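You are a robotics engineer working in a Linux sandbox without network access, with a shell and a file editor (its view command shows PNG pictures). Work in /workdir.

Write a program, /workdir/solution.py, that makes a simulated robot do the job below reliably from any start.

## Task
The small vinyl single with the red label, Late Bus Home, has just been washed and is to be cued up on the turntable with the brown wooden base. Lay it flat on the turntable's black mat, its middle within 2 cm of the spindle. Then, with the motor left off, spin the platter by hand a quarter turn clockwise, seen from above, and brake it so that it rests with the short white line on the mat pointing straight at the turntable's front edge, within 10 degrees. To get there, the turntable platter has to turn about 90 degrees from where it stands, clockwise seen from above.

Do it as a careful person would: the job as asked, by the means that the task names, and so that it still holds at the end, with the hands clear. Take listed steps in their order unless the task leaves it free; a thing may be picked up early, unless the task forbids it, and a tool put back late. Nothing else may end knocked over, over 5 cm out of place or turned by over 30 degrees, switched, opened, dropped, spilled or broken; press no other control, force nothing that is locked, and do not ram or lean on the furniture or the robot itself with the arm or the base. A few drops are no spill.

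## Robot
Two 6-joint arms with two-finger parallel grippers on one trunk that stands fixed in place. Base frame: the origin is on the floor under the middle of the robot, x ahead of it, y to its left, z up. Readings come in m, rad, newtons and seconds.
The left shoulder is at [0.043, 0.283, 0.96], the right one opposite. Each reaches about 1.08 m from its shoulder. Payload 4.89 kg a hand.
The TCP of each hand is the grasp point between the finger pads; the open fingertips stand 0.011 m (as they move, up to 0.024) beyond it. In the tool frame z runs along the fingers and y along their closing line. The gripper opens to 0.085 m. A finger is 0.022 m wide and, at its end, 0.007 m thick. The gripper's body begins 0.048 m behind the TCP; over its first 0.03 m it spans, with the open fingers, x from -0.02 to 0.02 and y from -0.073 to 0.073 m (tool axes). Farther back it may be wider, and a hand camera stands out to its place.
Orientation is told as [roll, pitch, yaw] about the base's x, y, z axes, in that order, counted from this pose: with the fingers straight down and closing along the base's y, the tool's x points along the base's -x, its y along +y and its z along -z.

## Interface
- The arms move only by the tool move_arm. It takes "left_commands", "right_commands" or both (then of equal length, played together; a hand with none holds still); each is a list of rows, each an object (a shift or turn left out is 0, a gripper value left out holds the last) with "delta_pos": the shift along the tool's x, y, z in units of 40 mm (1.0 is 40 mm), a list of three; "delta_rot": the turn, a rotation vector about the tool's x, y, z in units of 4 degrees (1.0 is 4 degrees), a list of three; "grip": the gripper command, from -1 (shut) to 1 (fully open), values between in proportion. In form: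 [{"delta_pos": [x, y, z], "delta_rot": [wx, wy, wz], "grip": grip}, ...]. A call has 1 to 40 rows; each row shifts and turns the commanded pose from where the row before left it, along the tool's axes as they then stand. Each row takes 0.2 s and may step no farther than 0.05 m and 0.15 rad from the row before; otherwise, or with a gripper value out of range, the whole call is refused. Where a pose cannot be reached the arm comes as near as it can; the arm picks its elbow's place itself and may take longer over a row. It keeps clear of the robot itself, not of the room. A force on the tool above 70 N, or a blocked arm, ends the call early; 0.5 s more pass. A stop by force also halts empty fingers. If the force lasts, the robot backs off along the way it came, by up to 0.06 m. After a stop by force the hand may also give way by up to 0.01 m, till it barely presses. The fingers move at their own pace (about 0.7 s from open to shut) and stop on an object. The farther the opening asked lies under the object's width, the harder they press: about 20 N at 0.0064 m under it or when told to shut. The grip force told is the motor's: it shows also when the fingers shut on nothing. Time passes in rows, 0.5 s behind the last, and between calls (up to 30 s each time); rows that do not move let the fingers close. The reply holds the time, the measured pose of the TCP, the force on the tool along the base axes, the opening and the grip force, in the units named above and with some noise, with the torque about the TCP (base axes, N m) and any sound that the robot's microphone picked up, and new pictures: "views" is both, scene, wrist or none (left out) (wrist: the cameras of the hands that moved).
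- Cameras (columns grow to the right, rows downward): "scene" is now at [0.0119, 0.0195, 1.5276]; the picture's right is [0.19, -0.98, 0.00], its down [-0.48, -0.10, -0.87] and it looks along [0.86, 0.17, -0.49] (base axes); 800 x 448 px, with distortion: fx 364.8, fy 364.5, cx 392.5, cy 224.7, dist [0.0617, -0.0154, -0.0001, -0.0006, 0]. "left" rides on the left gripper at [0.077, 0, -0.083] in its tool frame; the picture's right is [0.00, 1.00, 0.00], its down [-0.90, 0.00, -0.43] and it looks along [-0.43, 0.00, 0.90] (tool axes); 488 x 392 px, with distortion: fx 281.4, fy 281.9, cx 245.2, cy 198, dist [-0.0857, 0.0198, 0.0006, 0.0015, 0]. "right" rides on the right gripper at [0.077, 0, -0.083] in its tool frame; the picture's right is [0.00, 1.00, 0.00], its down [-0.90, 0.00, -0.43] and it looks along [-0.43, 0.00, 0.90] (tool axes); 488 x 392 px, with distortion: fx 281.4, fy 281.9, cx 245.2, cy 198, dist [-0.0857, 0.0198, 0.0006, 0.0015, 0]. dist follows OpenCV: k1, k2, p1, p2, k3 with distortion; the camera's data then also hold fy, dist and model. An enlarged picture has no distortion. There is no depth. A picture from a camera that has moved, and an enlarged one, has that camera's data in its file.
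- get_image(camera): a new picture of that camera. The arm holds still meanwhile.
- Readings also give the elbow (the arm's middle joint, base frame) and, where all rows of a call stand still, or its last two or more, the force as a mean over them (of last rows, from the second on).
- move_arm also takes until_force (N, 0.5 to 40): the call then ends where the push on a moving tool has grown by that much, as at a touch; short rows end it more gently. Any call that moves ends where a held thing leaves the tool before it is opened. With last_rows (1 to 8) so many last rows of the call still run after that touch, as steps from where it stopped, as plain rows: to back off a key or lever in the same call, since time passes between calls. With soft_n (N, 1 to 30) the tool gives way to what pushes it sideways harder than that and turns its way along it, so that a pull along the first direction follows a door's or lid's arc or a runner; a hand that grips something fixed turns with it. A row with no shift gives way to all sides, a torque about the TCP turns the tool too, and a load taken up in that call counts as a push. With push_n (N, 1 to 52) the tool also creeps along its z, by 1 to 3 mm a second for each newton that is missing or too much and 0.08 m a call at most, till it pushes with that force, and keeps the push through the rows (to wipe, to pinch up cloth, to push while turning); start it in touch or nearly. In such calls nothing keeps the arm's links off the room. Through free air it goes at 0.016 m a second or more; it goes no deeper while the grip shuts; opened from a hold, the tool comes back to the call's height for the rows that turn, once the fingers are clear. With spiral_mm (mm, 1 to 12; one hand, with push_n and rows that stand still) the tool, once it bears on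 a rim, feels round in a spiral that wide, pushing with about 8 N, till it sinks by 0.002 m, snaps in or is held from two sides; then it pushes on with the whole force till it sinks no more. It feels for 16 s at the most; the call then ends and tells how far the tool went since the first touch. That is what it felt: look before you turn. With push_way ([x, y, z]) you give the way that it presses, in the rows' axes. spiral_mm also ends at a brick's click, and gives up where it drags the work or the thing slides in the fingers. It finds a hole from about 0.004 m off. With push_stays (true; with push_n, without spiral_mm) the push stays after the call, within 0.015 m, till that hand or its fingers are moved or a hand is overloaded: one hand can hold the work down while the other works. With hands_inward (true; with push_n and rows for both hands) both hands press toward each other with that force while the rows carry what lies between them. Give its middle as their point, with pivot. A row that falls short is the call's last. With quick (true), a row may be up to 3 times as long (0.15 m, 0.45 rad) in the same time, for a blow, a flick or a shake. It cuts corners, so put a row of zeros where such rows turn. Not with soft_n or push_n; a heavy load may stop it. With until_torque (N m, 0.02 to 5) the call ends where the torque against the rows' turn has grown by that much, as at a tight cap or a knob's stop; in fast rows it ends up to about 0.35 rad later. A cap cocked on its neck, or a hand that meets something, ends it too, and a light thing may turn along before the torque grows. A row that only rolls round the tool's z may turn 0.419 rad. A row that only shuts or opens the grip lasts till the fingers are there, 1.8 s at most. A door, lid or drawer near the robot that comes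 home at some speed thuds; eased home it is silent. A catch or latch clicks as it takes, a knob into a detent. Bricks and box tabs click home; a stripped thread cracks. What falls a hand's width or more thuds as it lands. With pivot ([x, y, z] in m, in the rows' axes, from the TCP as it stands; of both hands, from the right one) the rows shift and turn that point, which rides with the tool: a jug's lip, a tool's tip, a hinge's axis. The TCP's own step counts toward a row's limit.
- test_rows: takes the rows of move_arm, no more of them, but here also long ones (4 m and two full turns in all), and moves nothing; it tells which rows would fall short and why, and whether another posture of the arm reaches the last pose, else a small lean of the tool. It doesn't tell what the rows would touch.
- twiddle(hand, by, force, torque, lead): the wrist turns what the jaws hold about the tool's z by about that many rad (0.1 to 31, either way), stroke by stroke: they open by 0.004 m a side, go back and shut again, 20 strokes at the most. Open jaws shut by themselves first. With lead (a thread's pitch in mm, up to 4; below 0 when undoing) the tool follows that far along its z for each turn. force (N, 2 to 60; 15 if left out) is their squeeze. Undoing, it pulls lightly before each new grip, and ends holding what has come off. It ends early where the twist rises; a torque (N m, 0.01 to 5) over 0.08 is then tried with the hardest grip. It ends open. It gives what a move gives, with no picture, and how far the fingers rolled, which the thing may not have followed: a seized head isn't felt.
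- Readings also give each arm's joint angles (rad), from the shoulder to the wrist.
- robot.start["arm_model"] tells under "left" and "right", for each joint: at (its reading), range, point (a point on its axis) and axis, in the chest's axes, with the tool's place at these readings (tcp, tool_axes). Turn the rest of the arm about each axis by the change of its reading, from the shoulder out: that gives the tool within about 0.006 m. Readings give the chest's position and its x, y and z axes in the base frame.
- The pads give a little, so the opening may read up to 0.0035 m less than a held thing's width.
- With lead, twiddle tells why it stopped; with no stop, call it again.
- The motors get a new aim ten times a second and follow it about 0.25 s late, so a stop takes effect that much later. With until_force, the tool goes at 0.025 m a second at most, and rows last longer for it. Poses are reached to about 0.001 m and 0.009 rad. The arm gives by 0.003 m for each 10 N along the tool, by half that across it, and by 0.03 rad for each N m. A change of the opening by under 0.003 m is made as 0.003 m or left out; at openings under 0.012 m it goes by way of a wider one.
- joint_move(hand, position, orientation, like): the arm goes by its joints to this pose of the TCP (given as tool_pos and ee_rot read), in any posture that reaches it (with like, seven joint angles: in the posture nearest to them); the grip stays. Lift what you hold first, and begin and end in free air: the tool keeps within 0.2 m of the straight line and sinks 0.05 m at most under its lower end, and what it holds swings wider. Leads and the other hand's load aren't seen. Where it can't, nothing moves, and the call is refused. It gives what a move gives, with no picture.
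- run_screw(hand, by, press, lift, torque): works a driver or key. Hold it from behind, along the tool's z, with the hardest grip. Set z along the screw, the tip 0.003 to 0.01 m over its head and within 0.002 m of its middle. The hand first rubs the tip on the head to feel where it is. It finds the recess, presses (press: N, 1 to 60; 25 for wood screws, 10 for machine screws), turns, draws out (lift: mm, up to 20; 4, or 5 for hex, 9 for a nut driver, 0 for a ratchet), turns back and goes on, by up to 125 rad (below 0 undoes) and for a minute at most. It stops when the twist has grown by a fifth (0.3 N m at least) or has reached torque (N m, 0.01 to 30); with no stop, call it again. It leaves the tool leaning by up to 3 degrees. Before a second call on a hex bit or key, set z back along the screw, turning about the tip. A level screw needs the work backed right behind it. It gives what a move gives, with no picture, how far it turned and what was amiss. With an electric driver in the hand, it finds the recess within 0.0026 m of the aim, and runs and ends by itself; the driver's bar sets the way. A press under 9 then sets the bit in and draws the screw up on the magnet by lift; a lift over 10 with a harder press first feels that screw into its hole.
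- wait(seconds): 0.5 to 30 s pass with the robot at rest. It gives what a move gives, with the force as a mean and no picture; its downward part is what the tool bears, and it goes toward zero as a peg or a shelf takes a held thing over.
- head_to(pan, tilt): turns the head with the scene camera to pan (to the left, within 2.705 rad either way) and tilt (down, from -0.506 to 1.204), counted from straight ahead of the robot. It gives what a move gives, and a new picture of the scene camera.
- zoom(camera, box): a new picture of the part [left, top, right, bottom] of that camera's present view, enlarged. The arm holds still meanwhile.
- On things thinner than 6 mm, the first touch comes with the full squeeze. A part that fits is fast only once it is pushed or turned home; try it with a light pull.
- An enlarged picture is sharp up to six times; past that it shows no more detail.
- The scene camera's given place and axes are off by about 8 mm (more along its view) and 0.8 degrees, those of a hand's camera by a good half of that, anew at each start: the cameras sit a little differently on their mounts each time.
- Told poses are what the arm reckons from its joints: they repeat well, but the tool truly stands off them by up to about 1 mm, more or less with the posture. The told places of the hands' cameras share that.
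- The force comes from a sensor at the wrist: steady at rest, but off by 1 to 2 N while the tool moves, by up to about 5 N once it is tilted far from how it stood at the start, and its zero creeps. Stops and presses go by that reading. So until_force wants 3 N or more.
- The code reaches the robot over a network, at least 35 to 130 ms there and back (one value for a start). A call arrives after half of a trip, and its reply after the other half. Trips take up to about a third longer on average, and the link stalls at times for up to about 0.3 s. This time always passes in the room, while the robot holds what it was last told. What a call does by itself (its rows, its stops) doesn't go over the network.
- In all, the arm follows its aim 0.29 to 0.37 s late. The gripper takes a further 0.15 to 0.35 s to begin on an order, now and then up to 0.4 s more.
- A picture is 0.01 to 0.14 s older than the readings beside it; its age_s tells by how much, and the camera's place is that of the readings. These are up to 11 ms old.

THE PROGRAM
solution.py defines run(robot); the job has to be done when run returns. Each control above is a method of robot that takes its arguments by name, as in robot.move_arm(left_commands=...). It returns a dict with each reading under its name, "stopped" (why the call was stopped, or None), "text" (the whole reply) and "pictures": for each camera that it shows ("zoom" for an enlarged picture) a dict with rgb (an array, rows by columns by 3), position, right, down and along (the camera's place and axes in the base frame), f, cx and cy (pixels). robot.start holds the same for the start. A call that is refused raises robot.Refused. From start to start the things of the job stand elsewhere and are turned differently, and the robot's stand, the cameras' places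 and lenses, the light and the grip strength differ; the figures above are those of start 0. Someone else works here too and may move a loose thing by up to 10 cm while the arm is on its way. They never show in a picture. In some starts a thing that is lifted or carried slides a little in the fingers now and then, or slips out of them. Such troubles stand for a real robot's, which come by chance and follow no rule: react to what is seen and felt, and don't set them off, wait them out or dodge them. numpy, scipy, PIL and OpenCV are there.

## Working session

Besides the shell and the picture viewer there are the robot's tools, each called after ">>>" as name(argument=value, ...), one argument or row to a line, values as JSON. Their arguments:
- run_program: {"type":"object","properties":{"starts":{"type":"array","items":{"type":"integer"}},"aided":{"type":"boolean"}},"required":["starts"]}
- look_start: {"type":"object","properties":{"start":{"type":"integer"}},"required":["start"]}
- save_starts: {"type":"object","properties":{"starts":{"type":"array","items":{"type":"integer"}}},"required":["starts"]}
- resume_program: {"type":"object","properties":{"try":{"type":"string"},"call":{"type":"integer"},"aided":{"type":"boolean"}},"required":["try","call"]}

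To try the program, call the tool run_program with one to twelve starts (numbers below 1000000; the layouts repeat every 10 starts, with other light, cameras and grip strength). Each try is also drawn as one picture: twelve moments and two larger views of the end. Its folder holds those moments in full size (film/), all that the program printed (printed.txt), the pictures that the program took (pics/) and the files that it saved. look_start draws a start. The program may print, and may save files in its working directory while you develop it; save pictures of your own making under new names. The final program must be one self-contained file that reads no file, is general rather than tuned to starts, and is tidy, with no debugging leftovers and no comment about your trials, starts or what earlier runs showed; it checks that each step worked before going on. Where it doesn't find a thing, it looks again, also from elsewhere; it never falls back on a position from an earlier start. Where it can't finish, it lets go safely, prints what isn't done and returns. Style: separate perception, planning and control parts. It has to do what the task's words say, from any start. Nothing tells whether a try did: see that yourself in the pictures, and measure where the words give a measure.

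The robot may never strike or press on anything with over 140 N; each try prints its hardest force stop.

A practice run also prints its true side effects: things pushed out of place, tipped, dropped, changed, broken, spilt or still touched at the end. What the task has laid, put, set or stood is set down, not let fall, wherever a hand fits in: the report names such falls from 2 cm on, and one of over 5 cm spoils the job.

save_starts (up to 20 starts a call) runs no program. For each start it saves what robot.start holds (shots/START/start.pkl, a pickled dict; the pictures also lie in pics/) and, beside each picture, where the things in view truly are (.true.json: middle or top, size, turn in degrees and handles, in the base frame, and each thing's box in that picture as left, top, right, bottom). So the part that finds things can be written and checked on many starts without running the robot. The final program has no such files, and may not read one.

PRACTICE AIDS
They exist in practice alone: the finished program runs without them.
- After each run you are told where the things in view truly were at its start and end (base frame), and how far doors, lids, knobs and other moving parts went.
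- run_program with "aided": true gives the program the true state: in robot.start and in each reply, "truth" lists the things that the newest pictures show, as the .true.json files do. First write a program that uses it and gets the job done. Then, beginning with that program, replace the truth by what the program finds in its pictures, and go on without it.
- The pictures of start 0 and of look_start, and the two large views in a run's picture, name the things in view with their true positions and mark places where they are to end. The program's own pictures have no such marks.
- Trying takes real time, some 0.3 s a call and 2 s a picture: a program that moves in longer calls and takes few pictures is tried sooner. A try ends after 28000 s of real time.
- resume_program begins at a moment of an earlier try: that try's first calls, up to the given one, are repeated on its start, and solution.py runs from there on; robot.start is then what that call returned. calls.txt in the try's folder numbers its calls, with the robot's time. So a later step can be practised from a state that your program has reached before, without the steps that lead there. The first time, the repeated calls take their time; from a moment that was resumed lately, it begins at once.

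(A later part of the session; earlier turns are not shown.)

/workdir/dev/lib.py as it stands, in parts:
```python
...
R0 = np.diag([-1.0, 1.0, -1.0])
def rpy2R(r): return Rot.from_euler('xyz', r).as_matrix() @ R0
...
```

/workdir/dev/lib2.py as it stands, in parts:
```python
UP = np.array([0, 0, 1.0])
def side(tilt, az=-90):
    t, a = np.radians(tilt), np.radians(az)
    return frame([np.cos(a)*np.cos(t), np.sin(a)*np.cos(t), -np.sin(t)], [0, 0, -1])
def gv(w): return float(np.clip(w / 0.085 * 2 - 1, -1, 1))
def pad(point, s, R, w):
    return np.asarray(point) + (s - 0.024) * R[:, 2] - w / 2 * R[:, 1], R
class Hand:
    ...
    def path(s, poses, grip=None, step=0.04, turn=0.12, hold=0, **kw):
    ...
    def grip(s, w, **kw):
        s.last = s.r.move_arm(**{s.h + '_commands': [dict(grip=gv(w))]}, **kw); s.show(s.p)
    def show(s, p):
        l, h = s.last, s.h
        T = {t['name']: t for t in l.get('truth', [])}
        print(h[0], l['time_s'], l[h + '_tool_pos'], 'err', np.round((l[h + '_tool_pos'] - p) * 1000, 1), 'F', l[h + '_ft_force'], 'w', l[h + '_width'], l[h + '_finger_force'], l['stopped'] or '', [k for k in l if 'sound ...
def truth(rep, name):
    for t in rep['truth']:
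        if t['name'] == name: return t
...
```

View /workdir/pics/m.png

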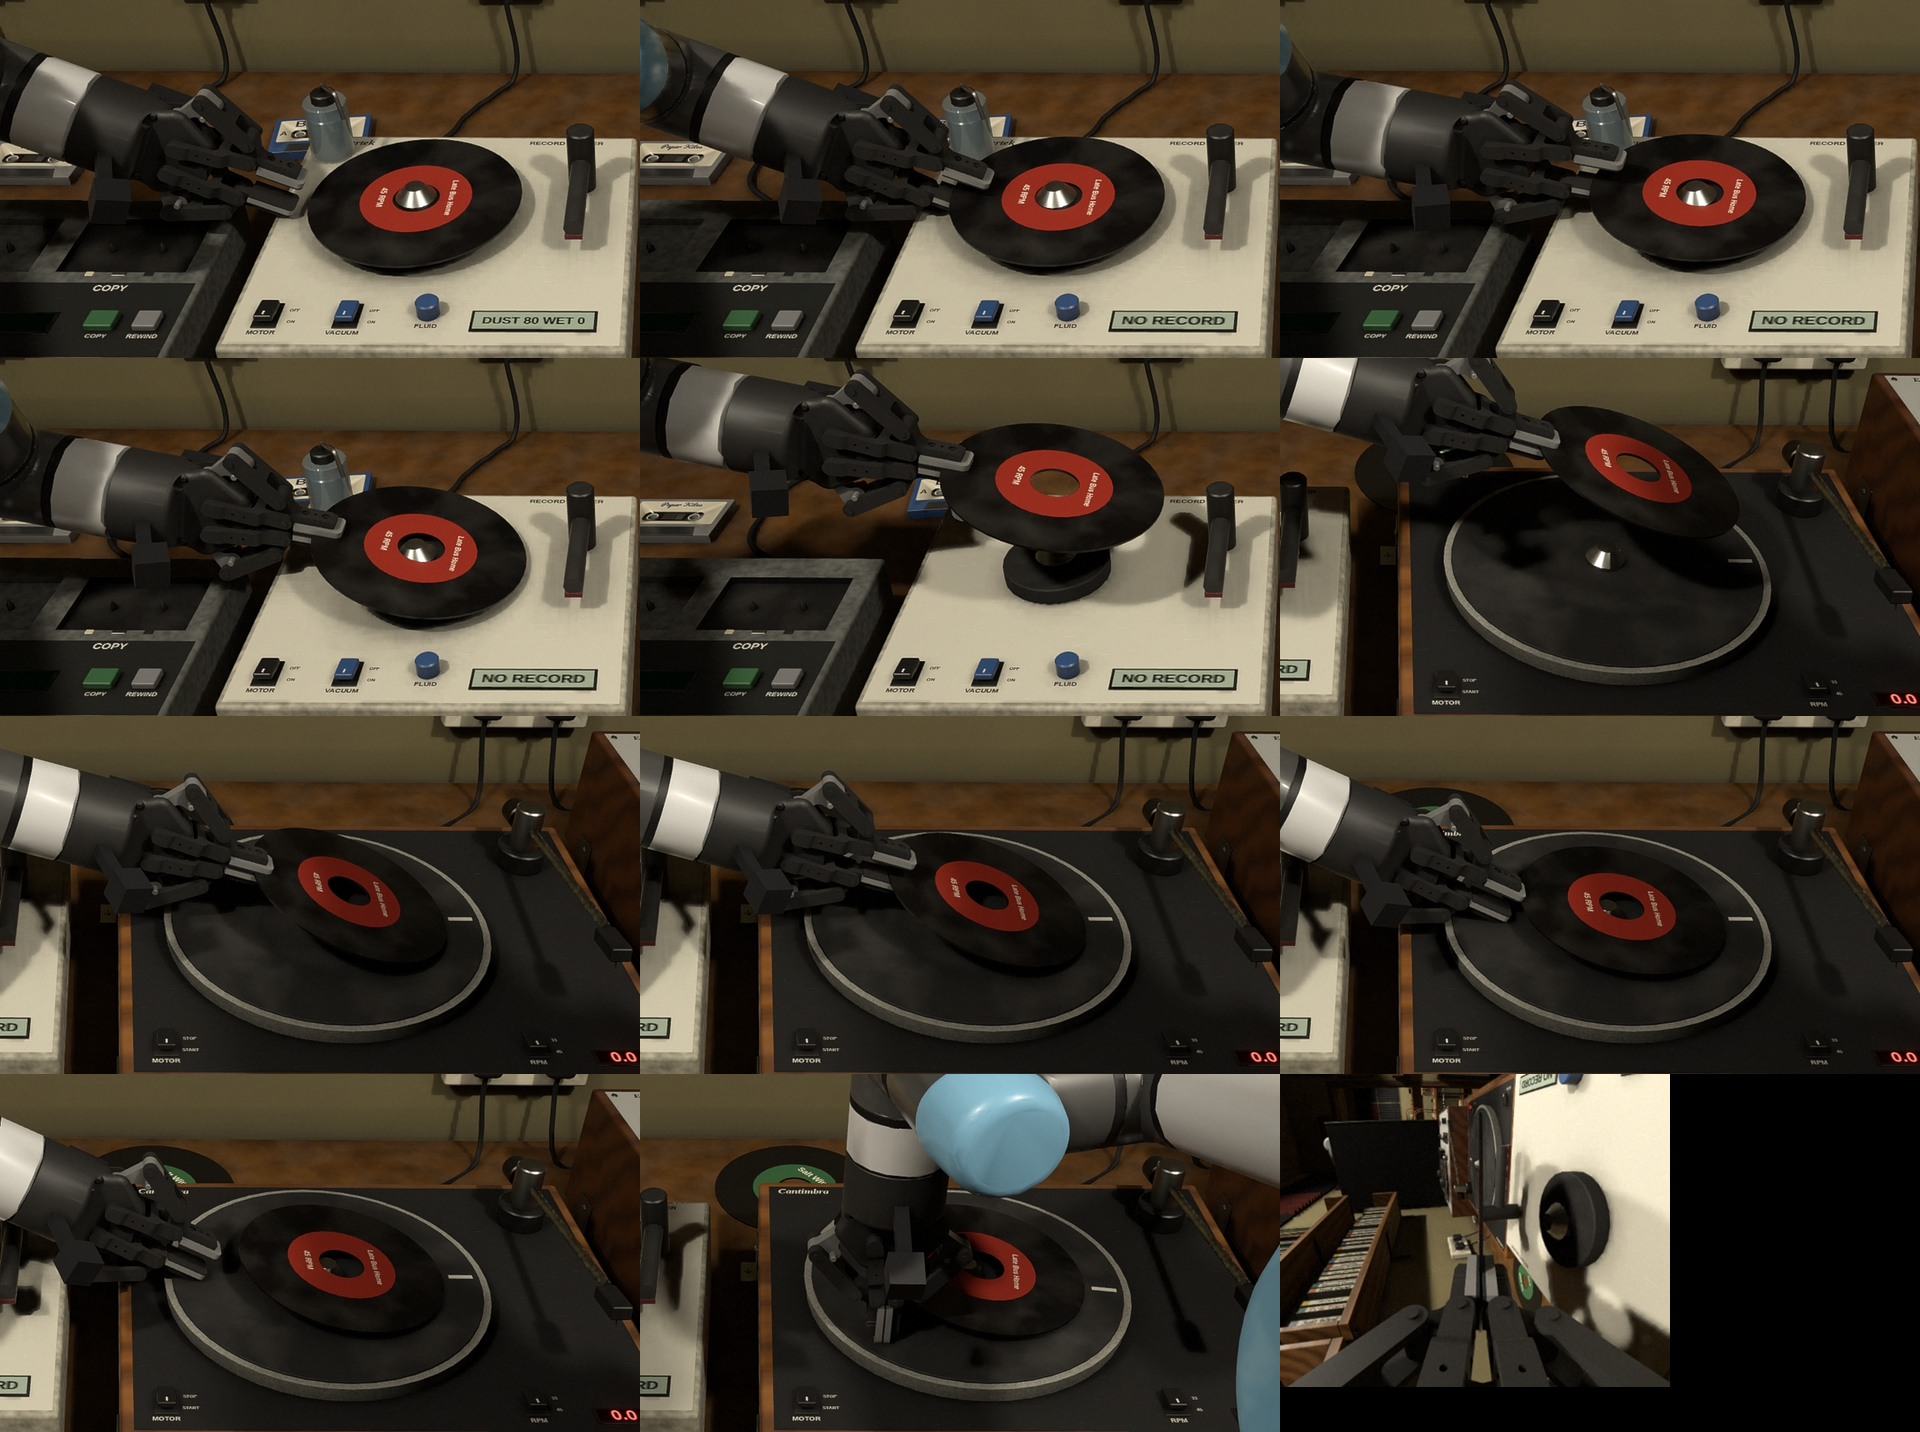

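```bash
cd /workdir; python3 - <<'EOF'
s=open('dev/lib2.py').read()
s=s.replace("""print(h[0], l['time_s'], l[h + '_tool_pos'], 'err', np.round((l[h + '_tool_pos'] - p) * 1000, 1), 'F', l[h + '_ft_force'], 'w', l[h + '_width'], l[h + '_finger_force'], l['stopped'] or '', [k for k in l if 'sound' in k or 'heard' in k] or '')""",
"""v = T.get('vinyl single'); q = T.get('turntable platter')
        rel = v and np.round(rpy2R(l[h + '_ee_rot']).T @ (np.array(v['centre']) - l[h + '_tool_pos']) * 1000).tolist()
        LOG.write(' '.join(map(str, [h[0], l['time_s'], 'err', np.round((l[h + '_tool_pos'] - p) * 1000, 1), 'F', l[h + '_ft_force'], 'w', l[h + '_width'], l[h + '_finger_force'], v and (v['centre'], v['tilt']), rel, q and q['now'], l['stopped'] or '', [(k, l[k]) for k in l if 'sound' in k or 'hear' in k] or ''])) + '\\n'); LOG.flush()""")
s="LOG = open('log.txt', 'w')\n"+s
open('dev/lib2.py','w').write(s)
EOF
cat > dev/e4.py <<'EOF'
def run(robot):
    L, Rh = Hand(robot, 'left'), Hand(robot, 'right')
    Rh.path([([0.5, -0.45, 1.2], R0)])
    r = robot.head_to(pan=0.0, tilt=0.6)
    C = np.array(truth(r, 'vinyl single')['centre']) - [0, 0, 0.001]
    S = np.array(truth(r, 'turntable mat')['top'])
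    u = np.array([0, -1.0, 0]); RAD = 0.0875; w = 0.022
    rim = C - RAD * u
    R = side(25)
    L.path([pad(rim - 0.012 * u + 0.10 * UP, 0, R, w)], grip=gv(w))
    L.path([pad(rim - 0.012 * u + 0.01 * UP, 0, R, w)], step=0.02)
    L.path([pad(rim - 0.012 * u - 0.004 * UP, 0, R, w)], step=0.005, until_force=5)
    L.path([pad(rim, 0.0095, R, w), pad(rim + 0.010 * UP + 0.004 * u, 0.034, R, w)], step=0.005, until_force=5)
    lever = RAD + 0.043 - 0.004
    def edge(a): return C + 0.043 * u + lever * (-np.cos(np.radians(a)) * u + np.sin(np.radians(a)) * UP)
    R = side(13)
    L.path([pad(edge(13), 0.034, R, 0.002)], step=0.005, turn=0.05)
    L.grip(0)
    for i in range(3): L.path([(L.p + 0.022 * UP, R)], step=0.015)
    def edge2(a): return S + RAD * u + 2 * RAD * (-np.cos(np.radians(a)) * u + np.sin(np.radians(a)) * UP)
    R2 = side(18)
    p, _ = pad(edge2(18), 0.03, R2, 0.002)
    p0 = L.p; p1 = np.array([p[0], p[1], L.p[2] + 0.01])
    for i in range(1, 5): L.path([(p0 + (p1 - p0) * i / 4, side(13 + 5 * i / 4))], step=0.025)
    L.path([(p + 0.015 * UP, R2)], step=0.01)
    r = robot.get_image(camera='scene')
    v = np.array(truth(r, 'vinyl single')['centre'])
    rel = R2.T @ (v - L.last['left_tool_pos'])
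    if L.last['left_width'] < 0.001: return
    s0 = 0.024 - (rel[2] - RAD); off = -rel[0] * R2[:, 0]
    L.path([pad(edge2(18) + off + 0.001 * UP, s0, R2, 0.002)], step=0.005)
    L.grip(0.016)
    for a, s, t in [(15, s0, 20), (10, min(s0, 0.02), 24), (5, min(s0, 0.012), 28), (3.8, 0.006, 28)]:
        L.path([pad(edge2(a) + off, s, side(t), 0.016)], step=0.005, turn=0.04)
    L.path([(L.p - 0.02 * u, L.R)], step=0.004)
    L.path([(L.p + 0.1 * UP - 0.02 * u, L.R), ([0.55, 0.4, 1.2], R0)], grip=gv(0.016))
    def at(a): return S + 0.112 * np.array([np.cos(np.radians(a)), np.sin(np.radians(a)), 0])
    Rh.path([(at(225) + 0.1 * UP, R0), (at(225) + 0.034 * UP, R0)], grip=-1)
    Rh.path([(at(225) + 0.015 * UP, R0)], step=0.002, until_force=4)
    z = Rh.p[2] - S[2]
    Rh.path([(Rh.p, R0)], hold=3, push_n=6)
    Rh.path([(at(a) + z * UP, R0) for a in np.arange(222, 134, -3)], hold=3, push_n=6)
    Rh.path([(Rh.p + 0.01 * UP, R0)], step=0.003)
    Rh.path([(Rh.p + 0.1 * UP, R0), ([0.5, -0.45, 1.2], R0)])
EOF
cat dev/lib.py dev/lib2.py dev/e4.py > solution.py
```

```text
(no output)
```

>>> run_program(
  starts=[0,1,2,7,8,9],
  aided=true,
)

```text
start 0: the program ran to its end; ended at 60 s after 31 calls; force stops 0; side effects: none; picture: runs/006_start0/film.png
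truly, at the start (base frame, m): vinyl single middle [0.8, 0.22, 0.933], turned 180.0 degrees; turntable mat top [0.81, -0.18, 0.914], turned -90.0 degrees; turntable platter middle [0.81, -0.18, 0.906], turned to 0.0 degrees (shut 0.0, open 360.0); turntable speed switch middle [0.675, -0.32, 0.902], turned to -7.0 degrees (shut -7.0, open 7.0); washer vacuum switch middle [0.675, 0.25, 0.922], turned to -7.0 degrees (shut -7.0, open 7.0); fluid pump button middle [0.678, 0.19, 0.923], slid to -0.0 (shut 0.0, open 0.008); washer motor switch middle [0.675, 0.31, 0.922], turned to -7.0 degrees (shut -7.0, open 7.0); tone arm middle [0.84, -0.38, 0.948], turned to 9.0 degrees (shut 0.0, open 9.0); record level knob middle [0.698, -0.545, 0.967], turned to 135.0 degrees (shut 0.0, open 270.0); turntable motor switch middle [0.675, -0.04, 0.902], turned to -7.0 degrees (shut -7.0, open 7.0); reel tape machine left meter needle middle [0.755, -0.537, 0.962], turned to -0.0 degrees (shut 0.0, open 80.0); velvet lip middle [0.768, 0.085, 0.937], slid to -0.0 (shut 0.0, open 0.003); duplicator rewind button middle [0.689, 0.41, 0.898], slid to -0.0 (shut 0.0, open 0.003); washer platter middle [0.8, 0.22, 0.926], turned to 0.0 degrees (shut 0.0, open 360.0); tone arm pivot middle [0.92, -0.38, 0.937], turned to 0.0 degrees (shut 0.0, open 48.0); copy start button middle [0.689, 0.445, 0.898], slid to -0.0 (shut 0.0, open 0.003)
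truly, at the end (base frame, m): vinyl single middle [0.811, -0.179, 0.915], turned 96.0 degrees; turntable mat top [0.81, -0.18, 0.914], turned -174.0 degrees; turntable platter middle [0.81, -0.18, 0.906], turned to 83.7 degrees (shut 0.0, open 360.0); record level knob middle [0.698, -0.545, 0.967], turned to 135.0 degrees (shut 0.0, open 270.0); washer motor switch middle [0.675, 0.31, 0.922], turned to -7.0 degrees (shut -7.0, open 7.0); duplicator rewind button middle [0.689, 0.41, 0.898], slid to -0.0 (shut 0.0, open 0.003); copy start button middle [0.689, 0.445, 0.898], slid to -0.0 (shut 0.0, open 0.003); washer vacuum switch middle [0.675, 0.25, 0.922], turned to -7.0 degrees (shut -7.0, open 7.0); turntable speed switch middle [0.675, -0.32, 0.902], turned to -7.0 degrees (shut -7.0, open 7.0); fluid pump button middle [0.678, 0.19, 0.923], slid to -0.0 (shut 0.0, open 0.008); tape machine rewind button middle [0.7, -0.665, 0.962], slid to -0.0 (shut 0.0, open 0.003); duplicator power switch middle [0.687, 0.625, 0.9], turned to -7.0 degrees (shut -7.0, open 7.0); tape machine fast forward button middle [0.7, -0.711, 0.962], slid to -0.0 (shut 0.0, open 0.003); washer platter middle [0.8, 0.22, 0.926], turned to -1.4 degrees (shut 0.0, open 360.0); cassette duplicator middle [0.75, 0.52, 0.858], turned -90.0 degrees; tone arm middle [0.84, -0.38, 0.948], turned to 9.0 degrees (shut 0.0, open 9.0)
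truly, parts that move: turntable platter turns from 0 (shut) to 360 (open) degrees: 0 at the start, -0.1 to 83.8 on the way, 83.7 at the end; turntable speed switch turns from -7 (shut) to 7 (open) degrees: -7 at the start, -7 to -7 on the way, -7 at the end; washer vacuum switch turns from -7 (shut) to 7 (open) degrees: -7 at the start, -7 to -7 on the way, -7 at the end; fluid pump button slides from 0 (shut) to 8 (open) mm: -0 at the start, -0 to -0 on the way, -0 at the end; washer motor switch turns from -7 (shut) to 7 (open) degrees: -7 at the start, -7 to -7 on the way, -7 at the end; tone arm turns from 0 (shut) to 9 (open) degrees: 9 at the start, 9 to 9 on the way, 9 at the end; record level knob turns from 0 (shut) to 270 (open) degrees: 135 at the start, 135 to 135 on the way, 135 at the end; turntable motor switch turns from -7 (shut) to 7 (open) degrees: -7 at the start, -7 to -7 on the way, -7 at the end

start 1: the program ran to its end; ended at 63 s after 31 calls; force stops 0; side effects: none; picture: runs/006_start1/film.png
truly, at the start (base frame, m): vinyl single middle [0.8, 0.17, 0.933], turned 180.0 degrees; turntable mat top [0.81, -0.23, 0.914], turned -90.0 degrees; turntable platter middle [0.81, -0.23, 0.906], turned to 0.0 degrees (shut 0.0, open 360.0); fluid pump button middle [0.678, 0.14, 0.923], slid to -0.0 (shut 0.0, open 0.008); washer vacuum switch middle [0.675, 0.2, 0.922], turned to -7.0 degrees (shut -7.0, open 7.0); turntable motor switch middle [0.675, -0.09, 0.902], turned to -7.0 degrees (shut -7.0, open 7.0); turntable speed switch middle [0.675, -0.37, 0.902], turned to -7.0 degrees (shut -7.0, open 7.0); washer motor switch middle [0.675, 0.26, 0.922], turned to -7.0 degrees (shut -7.0, open 7.0); velvet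 lip middle [0.768, 0.035, 0.937], slid to -0.0 (shut 0.0, open 0.003); washer platter middle [0.8, 0.17, 0.926], turned to 0.0 degrees (shut 0.0, open 360.0); duplicator rewind button middle [0.689, 0.36, 0.898], slid to -0.0 (shut 0.0, open 0.003)
truly, at the end (base frame, m): vinyl single middle [0.812, -0.23, 0.915], turned 95.0 degrees; turntable mat top [0.81, -0.23, 0.914], turned -176.0 degrees; turntable platter middle [0.81, -0.23, 0.906], turned to 85.5 degrees (shut 0.0, open 360.0); copy start button middle [0.689, 0.395, 0.898], slid to -0.0 (shut 0.0, open 0.003); duplicator rewind button middle [0.689, 0.36, 0.898], slid to -0.0 (shut 0.0, open 0.003); washer motor switch middle [0.675, 0.26, 0.922], turned to -7.0 degrees (shut -7.0, open 7.0); record level knob middle [0.698, -0.595, 0.967], turned to 135.0 degrees (shut 0.0, open 270.0); turntable speed switch middle [0.675, -0.37, 0.902], turned to -7.0 degrees (shut -7.0, open 7.0); washer vacuum switch middle [0.675, 0.2, 0.922], turned to -7.0 degrees (shut -7.0, open 7.0); duplicator power switch middle [0.687, 0.575, 0.9], turned to -7.0 degrees (shut -7.0, open 7.0); fluid pump button middle [0.678, 0.14, 0.923], slid to -0.0 (shut 0.0, open 0.008); cassette duplicator middle [0.75, 0.47, 0.858], turned -90.0 degrees; tape machine rewind button middle [0.7, -0.715, 0.962], slid to -0.0 (shut 0.0, open 0.003); tone arm middle [0.84, -0.43, 0.948], turned to 9.0 degrees (shut 0.0, open 9.0); washer platter middle [0.8, 0.17, 0.926], turned to -5.9 degrees (shut 0.0, open 360.0); tape machine fast forward button middle [0.7, -0.761, 0.962], slid to -0.0 (shut 0.0, open 0.003)
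truly, parts that move: turntable platter turns from 0 (shut) to 360 (open) degrees: 0 at the start, -0.3 to 85.6 on the way, 85.5 at the end; fluid pump button slides from 0 (shut) to 8 (open) mm: -0 at the start, -0 to -0 on the way, -0 at the end; washer vacuum switch turns from -7 (shut) to 7 (open) degrees: -7 at the start, -7 to -7 on the way, -7 at the end; turntable motor switch turns from -7 (shut) to 7 (open) degrees: -7 at the start, -7 to -7 on the way, -7 at the end; turntable speed switch turns from -7 (shut) to 7 (open) degrees: -7 at the start, -7 to -7 on the way, -7 at the end; washer motor switch turns from -7 (shut) to 7 (open) degrees: -7 at the start, -7 to -7 on the way, -7 at the end; velvet lip slides from 0 (shut) to 3 (open) mm: -0 at the start, -0 to -0 on the way, -0 at the end; washer platter turns from 0 (shut) to 360 (open) degrees: 0 at the start, -5.9 to 0.5 on the way, -5.9 at the end

start 2: the program ran to its end; ended at 60 s after 31 calls; force stops 0; side effects: none; picture: runs/006_start2/film.png
truly, at the start (base frame, m): vinyl single middle [0.8, 0.22, 0.933], turned -180.0 degrees; turntable mat top [0.81, -0.18, 0.914], turned -90.0 degrees; turntable platter middle [0.81, -0.18, 0.906], turned to 0.0 degrees (shut 0.0, open 360.0); washer vacuum switch middle [0.675, 0.25, 0.922], turned to -7.0 degrees (shut -7.0, open 7.0); fluid pump button middle [0.678, 0.19, 0.923], slid to -0.0 (shut 0.0, open 0.008); washer motor switch middle [0.675, 0.31, 0.922], turned to -7.0 degrees (shut -7.0, open 7.0); duplicator rewind button middle [0.689, 0.41, 0.898], slid to -0.0 (shut 0.0, open 0.003); velvet lip middle [0.768, 0.085, 0.937], slid to -0.0 (shut 0.0, open 0.003); washer platter middle [0.8, 0.22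, 0.926], turned to 0.0 degrees (shut 0.0, open 360.0); turntable motor switch middle [0.675, -0.04, 0.902], turned to -7.0 degrees (shut -7.0, open 7.0); copy start button middle [0.689, 0.445, 0.898], slid to -0.0 (shut 0.0, open 0.003); turntable speed switch middle [0.675, -0.32, 0.902], turned to -7.0 degrees (shut -7.0, open 7.0); record washer middle [0.78, 0.19, 0.905], turned -90.0 degrees; suction wand middle [0.819, 0.085, 0.947], turned to 0.0 degrees (shut 0.0, open 72.0)
truly, at the end (base frame, m): vinyl single middle [0.812, -0.18, 0.915], turned 93.0 degrees; turntable mat top [0.81, -0.18, 0.914], turned -177.0 degrees; turntable platter middle [0.81, -0.18, 0.906], turned to 87.4 degrees (shut 0.0, open 360.0); record level knob middle [0.698, -0.545, 0.967], turned to 135.0 degrees (shut 0.0, open 270.0); washer motor switch middle [0.675, 0.31, 0.922], turned to -7.0 degrees (shut -7.0, open 7.0); duplicator rewind button middle [0.689, 0.41, 0.898], slid to -0.0 (shut 0.0, open 0.003); copy start button middle [0.689, 0.445, 0.898], slid to -0.0 (shut 0.0, open 0.003); washer vacuum switch middle [0.675, 0.25, 0.922], turned to -7.0 degrees (shut -7.0, open 7.0); turntable speed switch middle [0.675, -0.32, 0.902], turned to -7.0 degrees (shut -7.0, open 7.0); fluid pump button middle [0.678, 0.19, 0.923], slid to -0.0 (shut 0.0, open 0.008); tape machine rewind button middle [0.7, -0.665, 0.962], slid to -0.0 (shut 0.0, open 0.003); duplicator power switch middle [0.687, 0.625, 0.9], turned to -7.0 degrees (shut -7.0, open 7.0); tape machine fast forward button middle [0.7, -0.711, 0.962], slid to -0.0 (shut 0.0, open 0.003); washer platter middle [0.8, 0.22, 0.926], turned to -4.3 degrees (shut 0.0, open 360.0); cassette duplicator middle [0.75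, 0.52, 0.858], turned -90.0 degrees; tone arm middle [0.84, -0.38, 0.948], turned to 9.0 degrees (shut 0.0, open 9.0)
truly, parts that move: turntable platter turns from 0 (shut) to 360 (open) degrees: 0 at the start, -0.1 to 87.4 on the way, 87.4 at the end; washer vacuum switch turns from -7 (shut) to 7 (open) degrees: -7 at the start, -7 to -7 on the way, -7 at the end; fluid pump button slides from 0 (shut) to 8 (open) mm: -0 at the start, -0 to -0 on the way, -0 at the end; washer motor switch turns from -7 (shut) to 7 (open) degrees: -7 at the start, -7 to -7 on the way, -7 at the end; duplicator rewind button slides from 0 (shut) to 3 (open) mm: -0 at the start, -0 to -0 on the way, -0 at the end; velvet lip slides from 0 (shut) to 3 (open) mm: -0 at the start, -0 to -0 on the way, -0 at the end; washer platter turns from 0 (shut) to 360 (open) degrees: 0 at the start, -4.3 to 0 on the way, -4.3 at the end; turntable motor switch turns from -7 (shut) to 7 (open) degrees: -7 at the start, -7 to -7 on the way, -7 at the end

start 7: the program ran to its end; ended at 59 s after 31 calls; force stops 0; side effects: none; picture: runs/006_start7/film.png
truly, at the start (base frame, m): vinyl single middle [0.8, 0.17, 0.933], turned 180.0 degrees; turntable mat top [0.81, -0.23, 0.914], turned -90.0 degrees; turntable platter middle [0.81, -0.23, 0.906], turned to 0.0 degrees (shut 0.0, open 360.0); washer vacuum switch middle [0.675, 0.2, 0.922], turned to -7.0 degrees (shut -7.0, open 7.0); fluid pump button middle [0.678, 0.14, 0.923], slid to -0.0 (shut 0.0, open 0.008); washer motor switch middle [0.675, 0.26, 0.922], turned to -7.0 degrees (shut -7.0, open 7.0); washer platter middle [0.8, 0.17, 0.926], turned to 0.0 degrees (shut 0.0, open 360.0); turntable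 motor switch middle [0.675, -0.09, 0.902], turned to -7.0 degrees (shut -7.0, open 7.0); duplicator rewind button middle [0.689, 0.36, 0.898], slid to -0.0 (shut 0.0, open 0.003); turntable speed switch middle [0.675, -0.37, 0.902], turned to -7.0 degrees (shut -7.0, open 7.0); copy start button middle [0.689, 0.395, 0.898], slid to -0.0 (shut 0.0, open 0.003); record washer middle [0.78, 0.14, 0.905], turned -90.0 degrees; suction wand middle [0.819, 0.035, 0.947], turned to 0.0 degrees (shut 0.0, open 72.0); cassette duplicator middle [0.75, 0.47, 0.858], turned -90.0 degrees; tone arm middle [0.84, -0.43, 0.948], turned to 9.0 degrees (shut 0.0, open 9.0)
truly, at the end (base frame, m): vinyl single middle [0.812, -0.23, 0.915], turned 96.0 degrees; turntable mat top [0.81, -0.23, 0.914], turned -174.0 degrees; turntable platter middle [0.81, -0.23, 0.906], turned to 83.7 degrees (shut 0.0, open 360.0); copy start button middle [0.689, 0.395, 0.898], slid to -0.0 (shut 0.0, open 0.003); duplicator rewind button middle [0.689, 0.36, 0.898], slid to -0.0 (shut 0.0, open 0.003); washer motor switch middle [0.675, 0.26, 0.922], turned to -7.0 degrees (shut -7.0, open 7.0); record level knob middle [0.698, -0.595, 0.967], turned to 135.0 degrees (shut 0.0, open 270.0); turntable speed switch middle [0.675, -0.37, 0.902], turned to -7.0 degrees (shut -7.0, open 7.0); washer vacuum switch middle [0.675, 0.2, 0.922], turned to -7.0 degrees (shut -7.0, open 7.0); duplicator power switch middle [0.687, 0.575, 0.9], turned to -7.0 degrees (shut -7.0, open 7.0); fluid pump button middle [0.678, 0.14, 0.923], slid to -0.0 (shut 0.0, open 0.008); cassette duplicator middle [0.75, 0.47, 0.858], turned -90.0 degrees; tape machine rewind button middle [0.7, -0.715, 0.962], slid to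 -0.0 (shut 0.0, open 0.003); tone arm middle [0.84, -0.43, 0.948], turned to 9.0 degrees (shut 0.0, open 9.0); washer platter middle [0.8, 0.17, 0.926], turned to -5.4 degrees (shut 0.0, open 360.0); tape machine fast forward button middle [0.7, -0.761, 0.962], slid to -0.0 (shut 0.0, open 0.003)
truly, parts that move: turntable platter turns from 0 (shut) to 360 (open) degrees: 0 at the start, -0.2 to 83.7 on the way, 83.7 at the end; washer vacuum switch turns from -7 (shut) to 7 (open) degrees: -7 at the start, -7 to -7 on the way, -7 at the end; fluid pump button slides from 0 (shut) to 8 (open) mm: -0 at the start, -0 to -0 on the way, -0 at the end; washer motor switch turns from -7 (shut) to 7 (open) degrees: -7 at the start, -7 to -7 on the way, -7 at the end; washer platter turns from 0 (shut) to 360 (open) degrees: 0 at the start, -5.4 to 1.4 on the way, -5.4 at the end; turntable motor switch turns from -7 (shut) to 7 (open) degrees: -7 at the start, -7 to -7 on the way, -7 at the end; duplicator rewind button slides from 0 (shut) to 3 (open) mm: -0 at the start, -0 to -0 on the way, -0 at the end; turntable speed switch turns from -7 (shut) to 7 (open) degrees: -7 at the start, -7 to -7 on the way, -7 at the end

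start 8: the program ran to its end; ended at 59 s after 31 calls; force stops 0; side effects: none; picture: runs/006_start8/film.png
truly, at the start (base frame, m): vinyl single middle [0.85, 0.17, 0.933], turned 180.0 degrees; turntable mat top [0.86, -0.23, 0.914], turned -90.0 degrees; turntable platter middle [0.86, -0.23, 0.906], turned to 0.0 degrees (shut 0.0, open 360.0); turntable speed switch middle [0.725, -0.37, 0.902], turned to -7.0 degrees (shut -7.0, open 7.0); turntable motor switch middle [0.725, -0.09, 0.902], turned to -7.0 degrees (shut -7.0, open 7.0); fluid pump button middle [0.728, 0.14, 0.923], slid to -0.0 (shut 0.0, open 0.008); washer vacuum switch middle [0.725, 0.2, 0.922], turned to -7.0 degrees (shut -7.0, open 7.0); washer motor switch middle [0.725, 0.26, 0.922], turned to -7.0 degrees (shut -7.0, open 7.0)
truly, at the end (base frame, m): vinyl single middle [0.862, -0.23, 0.915], turned 97.0 degrees; turntable mat top [0.86, -0.23, 0.914], turned -173.0 degrees; turntable platter middle [0.86, -0.23, 0.906], turned to 82.9 degrees (shut 0.0, open 360.0); copy start button middle [0.739, 0.395, 0.898], slid to -0.0 (shut 0.0, open 0.003); washer motor switch middle [0.725, 0.26, 0.922], turned to -7.0 degrees (shut -7.0, open 7.0); duplicator rewind button middle [0.739, 0.36, 0.898], slid to -0.0 (shut 0.0, open 0.003); record level knob middle [0.748, -0.595, 0.967], turned to 135.0 degrees (shut 0.0, open 270.0); turntable speed switch middle [0.725, -0.37, 0.902], turned to -7.0 degrees (shut -7.0, open 7.0); washer vacuum switch middle [0.725, 0.2, 0.922], turned to -7.0 degrees (shut -7.0, open 7.0); duplicator power switch middle [0.737, 0.575, 0.9], turned to -7.0 degrees (shut -7.0, open 7.0); fluid pump button middle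 [0.728, 0.14, 0.923], slid to -0.0 (shut 0.0, open 0.008); cassette duplicator middle [0.8, 0.47, 0.858], turned -90.0 degrees; tape machine rewind button middle [0.75, -0.715, 0.962], slid to -0.0 (shut 0.0, open 0.003)
truly, parts that move: turntable platter turns from 0 (shut) to 360 (open) degrees: 0 at the start, -0.3 to 83 on the way, 82.9 at the end; turntable speed switch turns from -7 (shut) to 7 (open) degrees: -7 at the start, -7 to -7 on the way, -7 at the end; turntable motor switch turns from -7 (shut) to 7 (open) degrees: -7 at the start, -7 to -7 on the way, -7 at the end; fluid pump button slides from 0 (shut) to 8 (open) mm: -0 at the start, -0 to -0 on the way, -0 at the end; washer vacuum switch turns from -7 (shut) to 7 (open) degrees: -7 at the start, -7 to -7 on the way, -7 at the end; washer motor switch turns from -7 (shut) to 7 (open) degrees: -7 at the start, -7 to -7 on the way, -7 at the end; record level knob turns from 0 (shut) to 270 (open) degrees: 135 at the start, 135 to 135 on the way, 135 at the end; tape machine rewind button slides from 0 (shut) to 3 (open) mm: -0 at the start, -0 to -0 on the way, -0 at the end

start 9: the program ran to its end; ended at 64 s after 31 calls; force stops 0; side effects: none; picture: runs/006_start9/film.png
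truly, at the start (base frame, m): vinyl single middle [0.85, 0.17, 0.933], turned 180.0 degrees; turntable mat top [0.86, -0.23, 0.914], turned -90.0 degrees; turntable platter middle [0.86, -0.23, 0.906], turned to 0.0 degrees (shut 0.0, open 360.0); turntable motor switch middle [0.725, -0.09, 0.902], turned to -7.0 degrees (shut -7.0, open 7.0); fluid pump button middle [0.728, 0.14, 0.923], slid to -0.0 (shut 0.0, open 0.008); washer vacuum switch middle [0.725, 0.2, 0.922], turned to -7.0 degrees (shut -7.0, open 7.0); washer motor switch middle [0.725, 0.26, 0.922], turned to -7.0 degrees (shut -7.0, open 7.0); velvet lip middle [0.818, 0.035, 0.937], slid to -0.0 (shut 0.0, open 0.003)
truly, at the end (base frame, m): vinyl single middle [0.862, -0.231, 0.915], turned 96.0 degrees; turntable mat top [0.86, -0.23, 0.914], turned -175.0 degrees; turntable platter middle [0.86, -0.23, 0.906], turned to 84.9 degrees (shut 0.0, open 360.0); copy start button middle [0.739, 0.395, 0.898], slid to -0.0 (shut 0.0, open 0.003); washer motor switch middle [0.725, 0.26, 0.922], turned to -7.0 degrees (shut -7.0, open 7.0); duplicator rewind button middle [0.739, 0.36, 0.898], slid to -0.0 (shut 0.0, open 0.003); record level knob middle [0.748, -0.595, 0.967], turned to 135.0 degrees (shut 0.0, open 270.0); turntable speed switch middle [0.725, -0.37, 0.902], turned to -7.0 degrees (shut -7.0, open 7.0); washer vacuum switch middle [0.725, 0.2, 0.922], turned to -7.0 degrees (shut -7.0, open 7.0); duplicator power switch middle [0.737, 0.575, 0.9], turned to -7.0 degrees (shut -7.0, open 7.0); fluid pump button middle [0.728, 0.14, 0.923], slid to -0.0 (shut 0.0, open 0.008); cassette duplicator middle [0.8, 0.47, 0.858], turned -90.0 degrees; tape machine rewind button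 middle [0.75, -0.715, 0.962], slid to -0.0 (shut 0.0, open 0.003)
truly, parts that move: turntable platter turns from 0 (shut) to 360 (open) degrees: 0 at the start, -0.2 to 85.4 on the way, 84.9 at the end; turntable motor switch turns from -7 (shut) to 7 (open) degrees: -7 at the start, -7 to -7 on the way, -7 at the end; fluid pump button slides from 0 (shut) to 8 (open) mm: -0 at the start, -0 to -0 on the way, -0 at the end; washer vacuum switch turns from -7 (shut) to 7 (open) degrees: -7 at the start, -7 to -7 on the way, -7 at the end; washer motor switch turns from -7 (shut) to 7 (open) degrees: -7 at the start, -7 to -7 on the way, -7 at the end; velvet lip slides from 0 (shut) to 3 (open) mm: -0 at the start, -0 to -0 on the way, -0 at the end; record level knob turns from 0 (shut) to 270 (open) degrees: 135 at the start, 135 to 135 on the way, 135 at the end; tape machine rewind button slides from 0 (shut) to 3 (open) mm: -0 at the start, -0 to -0 on the way, -0 at the end
```

```bash
cd /workdir; cut -c1-170 runs/006_start0/log.txt; for s in 1 2 7 8 9; do echo == $s; sed -n '7,16p' runs/006_start$s/log.txt | cut -c1-150; done
```

```text
r 1.9 err [ 0.1 -0.2 -0.2] F [-0.1, 0.1, 0.5] w 0.0851 0.1 ([0.8, 0.22, 0.933], 0) [-300.0, 669.0, 269.0] 0.0  
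l 5.9 err [ 0.2 -0.2  0.6] F [-2.3, -3.9, -2.7] w 0.0224 0.1 ([0.8, 0.22, 0.933], 0) [1.0, 59.0, 156.0] 0.0  
l 7.6 err [-0.4 -0.2  0.3] F [-2.0, -3.4, -2.6] w 0.0224 0.0 ([0.8, 0.22, 0.933], 0) [-0.0, -22.0, 118.0] 0.0  
l 9.0 err [-0.6 -0.3  0.2] F [-1.9, -4.2, -2.5] w 0.0224 0.2 ([0.8, 0.22, 0.933], 0) [-0.0, -35.0, 112.0] 0.0  
l 11.9 err [-0.5  0.   0.1] F [-2.2, -3.6, -3.1] w 0.0224 0.0 ([0.8, 0.217, 0.936], 4) [-0.0, -20.0, 71.0] 0.0  
l 13.7 err [0.2 0.2 0.7] F [-2.8, -4.7, -3.5] w 0.0224 0.0 ([0.8, 0.215, 0.939], 8) [1.0, 3.0, 78.0] 0.0  
l 15.2 err [0.1 0.2 0.7] F [-2.7, -4.9, -3.2] w 0.0019 14.2 ([0.8, 0.214, 0.942], 13) [1.0, -0.0, 79.0] 0.0  
l 16.4 err [-0.2  0.4  0. ] F [-2.9, -4.4, -4.0] w 0.0024 14.2 ([0.8, 0.214, 0.963], 13) [-0.0, 1.0, 79.0] 0.0  
l 17.5 err [-0.4  0.7 -0.2] F [-2.4, -3.9, -3.8] w 0.0024 14.2 ([0.799, 0.213, 0.985], 13) [1.0, -0.0, 80.0] 0.0  
l 18.7 err [-0.7  0.6  0.1] F [-3.0, -4.2, -3.7] w 0.0024 14.1 ([0.799, 0.213, 1.007], 13) [0.0, 0.0, 80.0] 0.0  
l 20.2 err [-0.5  0.5  0.2] F [-2.8, -4.1, -3.6] w 0.0024 13.8 ([0.802, 0.114, 1.008], 14) [-0.0, 1.0, 80.0] 0.0  
l 21.7 err [-0.9  0.3  0.1] F [-2.2, -4.0, -3.7] w 0.0024 14.4 ([0.804, 0.015, 1.009], 15) [0.0, 0.0, 80.0] 0.0  
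l 23.2 err [-0.8  0.3 -0.1] F [-2.9, -4.2, -4.0] w 0.0024 14.4 ([1.088, -0.046, 0.821], 0) [-281.0, 193.0, 98.0] 0.0  
l 24.8 err [-1.   0.7  0.1] F [-2.5, -3.6, -3.1] w 0.0024 14.0 ([1.088, -0.046, 0.821], 0) [-279.0, 223.0, 9.0] 0.0  
l 26.7 err [-1.3  0.7  0.2] F [-2.8, -4.2, -3.0] w 0.0024 14.2 ([1.088, -0.046, 0.821], 0) [-279.0, 172.0, -8.0] 0.0  
l 28.3 err [-0.9 -0.4  3.2] F [-2.7, -3.5, -3.0] w 0.0024 14.3 ([1.088, -0.046, 0.821], 0) [-277.0, 163.0, -13.0] 0.0  
l 29.6 err [-1.1 -0.1  3.1] F [-2.5, -3.7, -3.0] w 0.016 0.0 ([1.088, -0.046, 0.821], 0) [-277.0, 165.0, -13.0] 0.0  
l 30.5 err [-0.8  0.5  0. ] F [-2.7, -4.4, -3.3] w 0.016 0.1 ([1.088, -0.046, 0.821], 0) [-278.0, 156.0, -9.0] 0.0  
l 32.1 err [-0.9  0.6  0.5] F [-2.0, -4.0, -2.3] w 0.016 0.2 ([1.088, -0.046, 0.821], 0) [-278.0, 141.0, 9.0] 0.0  
l 33.4 err [-0.9  0.8  0.8] F [-2.3, -4.1, -2.8] w 0.016 0.2 ([1.088, -0.046, 0.821], 0) [-278.0, 126.0, 21.0] 0.0  
l 34.7 err [-1.1  0.2  0.6] F [-2.3, -3.8, -3.4] w 0.016 0.1 ([1.088, -0.046, 0.821], 0) [-278.0, 123.0, 25.0] 0.0  
l 36.6 err [-0.9  0.4  0.3] F [-2.1, -3.7, -2.7] w 0.016 0.1 ([1.088, -0.046, 0.821], 0) [-278.0, 114.0, 43.0] 0.0  
l 40.8 err [-0.8  0.8 -0.6] F [1.0, 0.5, 0.1] w 0.016 0.1 ([0.809, -0.179, 0.915], 0) [-259.0, -579.0, 286.0] 0.0  
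r 43.7 err [ 0.1  0.3 -0.3] F [-0.1, 0.2, 0.5] w 0.0 16.4 ([0.809, -0.179, 0.915], 0) [-78.0, 80.0, 33.0] 0.0  
r 45.9 err [-0.3 -0.3  9.4] F [0.0, -0.4, 1.0] w 0.0 10.0 ([0.809, -0.179, 0.915], 0) [-78.0, 81.0, 24.0] -0.0 stopped in row 8 (right hand): the force on the tool change
r 47.4 err [ 0.1 -0.1  0. ] F [-0.7, -1.1, 6.7] w 0.0 9.8 ([0.809, -0.179, 0.915], 0) [-78.0, 81.0, 23.0] -0.1  
r 54.8 err [-0.   0.9  0. ] F [-0.8, 0.4, 5.5] w 0.0 10.7 ([0.811, -0.179, 0.915], 0) [-80.0, -79.0, 23.0] 83.8  
r 56.3 err [ 0.1  0.4 -3.7] F [-0.5, -0.2, -0.2] w 0.0 16.3 ([0.811, -0.179, 0.915], 0) [-80.0, -78.0, 30.0] 83.7  
r 60.1 err [ 0.4  0.4 -2.7] F [-0.6, 0.1, 0.3] w 0.0 15.8 ([0.811, -0.179, 0.915], 0) [-309.0, 270.0, 284.0] 83.7  
== 1
l 15.8 err [ 0.6 -0.2  0.1] F [-0.5, -1.3, 1.9] w 0.0022 24.9 ([0.8, 0.164, 0.942], 13) [1.0, -0.0, 78.0] 0.0  
l 17.0 err [ 0.5 -0.2 -0.4] F [-0.9, -1.1, 0.8] w 0.0022 24.3 ([0.8, 0.165, 0.963], 13) [1.0, 0.0, 77.0] 0.0  
l 18.2 err [ 0.7  0.  -0.6] F [-1.0, -0.5, 0.7] w 0.0022 25.0 ([0.8, 0.165, 0.985], 13) [1.0, -0.0, 77.0] 0.0  
l 19.4 err [-0.5  0.   0.2] F [-1.2, -0.9, 1.1] w 0.0022 24.6 ([0.799, 0.165, 1.007], 13) [1.0, 1.0, 78.0] 0.0  
l 21.0 err [-0.8 -0.4 -0.1] F [-1.0, -1.0, 1.0] w 0.0022 24.6 ([0.801, 0.065, 1.008], 15) [1.0, 0.0, 78.0] 0.0  
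l 22.6 err [ 0. -0.  0.] F [-1.4, -0.7, 1.1] w 0.0022 24.6 ([0.804, -0.033, 1.009], 15) [1.0, 1.0, 78.0] 0.0  
l 24.2 err [-0.7 -0.1 -0.1] F [-1.3, -1.1, 1.1] w 0.0022 24.7 ([1.088, -0.143, 0.821], 0) [-280.0, 179.0, 144.0] 0.0  
l 25.8 err [0.  0.1 0.7] F [-1.0, -0.5, 1.2] w 0.0022 24.4 ([1.088, -0.143, 0.821], 0) [-278.0, 209.0, 53.0] 0.0  
l 27.8 err [-0.5 -0.5  2.5] F [-1.4, -0.7, 1.3] w 0.0022 24.8 ([1.088, -0.143, 0.821], 0) [-278.0, 161.0, 37.0] 0.0  
l 29.6 err [ 0.2  2.1 14.8] F [-0.9, -0.9, 1.0] w 0.0022 24.4 ([1.088, -0.143, 0.821], 0) [-275.0, 162.0, 37.0] 0.0  
== 2
l 15.3 err [-0.4 -0.6 -0.2] F [-0.1, -1.0, 1.0] w 0.0024 18.0 ([0.8, 0.213, 0.942], 13) [-0.0, -1.0, 79.0] 0.0  
l 16.4 err [-0.3 -0.3 -0.3] F [0.0, -0.3, 0.5] w 0.0024 18.4 ([0.8, 0.213, 0.964], 13) [-0.0, -1.0, 79.0] 0.0  
l 17.6 err [-0.2 -0.5 -0.5] F [-0.4, -0.7, 0.9] w 0.0024 17.7 ([0.8, 0.213, 0.986], 13) [-0.0, -1.0, 79.0] 0.0  
l 18.7 err [-0.5 -0.4 -0.5] F [-0.2, -0.8, 0.2] w 0.0024 18.1 ([0.799, 0.213, 1.008], 13) [0.0, -1.0, 79.0] 0.0  
l 20.3 err [-0.9 -0.2  0.3] F [-0.3, -0.5, 1.0] w 0.0024 18.0 ([0.802, 0.114, 1.01], 14) [-0.0, -1.0, 79.0] 0.0  
l 21.8 err [-1.2  0.1 -0.7] F [0.0, -0.3, 1.2] w 0.0024 17.9 ([1.088, -0.017, 0.821], 0) [-284.0, 170.0, 162.0] 0.0  
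l 23.4 err [-0.4  0.  -0.3] F [-0.5, -0.6, 1.0] w 0.0024 17.5 ([1.088, -0.017, 0.821], 0) [-282.0, 199.0, 69.0] 0.0  
l 24.9 err [-0.7  0.3  0.2] F [0.1, -0.5, 0.8] w 0.0024 18.2 ([1.088, -0.017, 0.821], 0) [-279.0, 231.0, -19.0] 0.0  
l 26.8 err [-0.9 -0.  -0.1] F [-0.5, -0.8, 1.5] w 0.0024 18.0 ([1.088, -0.017, 0.821], 0) [-279.0, 181.0, -35.0] 0.0  
l 28.4 err [-0.8  0.6  3.7] F [0.2, -0.3, 1.6] w 0.0024 17.8 ([1.088, -0.017, 0.821], 0) [-278.0, 172.0, -41.0] 0.0  
== 7
l 15.2 err [-0.3  0.9  0.7] F [1.9, -0.6, -0.9] w 0.0025 20.4 ([0.8, 0.164, 0.942], 13) [0.0, -0.0, 79.0] 0.0  
l 16.3 err [0.1 1.1 0.3] F [1.3, -0.9, -1.5] w 0.0025 20.3 ([0.8, 0.164, 0.964], 13) [-0.0, -0.0, 79.0] 0.0  
l 17.4 err [-0.3  0.9  0. ] F [1.6, -1.4, -1.2] w 0.0025 19.9 ([0.799, 0.164, 0.985], 13) [1.0, 1.0, 79.0] 0.0  
l 18.5 err [-1.   1.2  0.1] F [1.5, -1.3, -1.2] w 0.0025 19.6 ([0.799, 0.165, 1.007], 13) [-0.0, 1.0, 79.0] 0.0  
l 20.1 err [-1.2  0.3  0.3] F [1.5, -1.1, -1.4] w 0.0025 19.7 ([0.801, 0.065, 1.009], 14) [0.0, 0.0, 79.0] 0.0  
l 21.7 err [-1.1  1.  -0.1] F [1.4, -0.9, -1.0] w 0.0025 19.5 ([0.804, -0.034, 1.009], 16) [0.0, 0.0, 79.0] 0.0  
l 23.2 err [-0.4  0.9  0.3] F [1.3, -0.6, -0.4] w 0.0025 20.0 ([1.088, -0.173, 0.821], 0) [-282.0, 168.0, 172.0] 0.0  
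l 24.7 err [-0.9  0.4  0.3] F [1.3, -0.9, -0.3] w 0.0025 19.8 ([1.088, -0.173, 0.821], 0) [-278.0, 199.0, 84.0] 0.0  
l 26.6 err [-1.1  0.3  0.8] F [1.0, -0.7, -0.3] w 0.0025 19.8 ([1.088, -0.173, 0.821], 0) [-278.0, 150.0, 67.0] 0.0  
l 28.0 err [-0.9  1.9 11.7] F [1.3, 0.1, -1.7] w 0.0025 19.8 ([1.088, -0.173, 0.821], 0) [-277.0, 149.0, 64.0] 0.0  
== 8
l 15.1 err [-0.2  1.1  0.1] F [-2.0, -1.5, 0.7] w 0.0024 27.8 ([0.85, 0.163, 0.941], 13) [0.0, 0.0, 81.0] 0.0  
l 16.1 err [-0.3  1.1 -0.3] F [-2.0, -1.1, 0.4] w 0.0024 27.4 ([0.85, 0.163, 0.963], 13) [0.0, -1.0, 80.0] 0.0  
l 17.1 err [-0.3  1.5 -0.4] F [-1.8, -1.3, -0.5] w 0.0024 27.4 ([0.85, 0.163, 0.984], 13) [0.0, 0.0, 81.0] 0.0  
l 18.2 err [ 0.2  1.4 -0.4] F [-1.7, -1.2, -0.6] w 0.0024 28.1 ([0.85, 0.163, 1.006], 13) [1.0, 0.0, 81.0] 0.0  
l 19.8 err [-0.2  1.1  0.2] F [-2.1, -1.1, -0.2] w 0.0024 27.6 ([0.852, 0.064, 1.008], 14) [0.0, 0.0, 80.0] 0.0  
l 21.3 err [-0.2  1.5  0.2] F [-1.9, -1.2, -0.6] w 0.0024 28.0 ([0.855, -0.035, 1.009], 16) [-0.0, 0.0, 81.0] 0.0  
l 22.7 err [-0.1  1.2  0.4] F [-1.7, -0.8, -0.1] w 0.0024 28.2 ([1.138, -0.208, 0.821], 0) [-281.0, 159.0, 206.0] 0.0  
l 24.2 err [-0.1  1.  -0.3] F [-1.8, -1.0, -0.3] w 0.0024 27.4 ([1.138, -0.208, 0.821], 0) [-278.0, 188.0, 114.0] 0.0  
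l 26.1 err [0.2 1.2 0.1] F [-1.8, -0.8, 0.0] w 0.0024 27.4 ([1.138, -0.208, 0.821], 0) [-278.0, 138.0, 99.0] 0.0  
l 27.4 err [-0.4 -0.1  7.8] F [-1.7, -1.1, 0.0] w 0.0024 27.8 ([1.138, -0.208, 0.821], 0) [-276.0, 136.0, 98.0] 0.0  
== 9
l 15.8 err [-0.1  0.8  0.7] F [-0.6, 1.6, -0.3] w 0.0023 26.8 ([0.85, 0.164, 0.942], 13) [0.0, 0.0, 79.0] 0.0  
l 17.0 err [ 0.   1.1 -0.1] F [-0.3, 1.9, 0.1] w 0.0023 26.7 ([0.85, 0.164, 0.963], 13) [0.0, 0.0, 79.0] 0.0  
l 18.2 err [-0.1  0.9  0.4] F [-0.6, 1.2, 0.1] w 0.0023 27.2 ([0.849, 0.164, 0.986], 13) [1.0, 0.0, 79.0] 0.0  
l 19.3 err [-0.2  0.8  0.1] F [-1.3, 1.2, -0.5] w 0.0023 27.7 ([0.849, 0.164, 1.007], 13) [1.0, 1.0, 79.0] 0.0  
l 20.9 err [-0.4  0.8  0.7] F [-0.9, 1.2, 0.0] w 0.0023 26.7 ([0.852, 0.065, 1.009], 14) [0.0, 0.0, 79.0] 0.0  
l 22.5 err [-0.4  0.9  0.3] F [-0.5, 2.3, -0.3] w 0.0023 26.2 ([1.138, -0.049, 0.821], 0) [-284.0, 177.0, 144.0] 0.0  
l 24.9 err [0.7 1.9 0.5] F [-0.4, 1.4, 0.0] w 0.0023 26.9 ([1.138, -0.049, 0.821], 0) [-279.0, 206.0, 54.0] 0.0  
l 26.5 err [0.4 1.9 0.5] F [-0.7, 1.4, -0.6] w 0.0023 26.5 ([1.138, -0.049, 0.821], 0) [-278.0, 237.0, -34.0] 0.0  
l 29.4 err [0.4 0.9 1.3] F [-0.3, 1.1, -0.4] w 0.0023 26.7 ([1.138, -0.049, 0.821], 0) [-278.0, 188.0, -51.0] 0.0  
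l 30.9 err [ 0.8  1.4 11.3] F [-0.3, 1.2, 0.0] w 0.0023 26.9 ([1.138, -0.049, 0.821], 0) [-277.0, 186.0, -53.0] 0.0  
```

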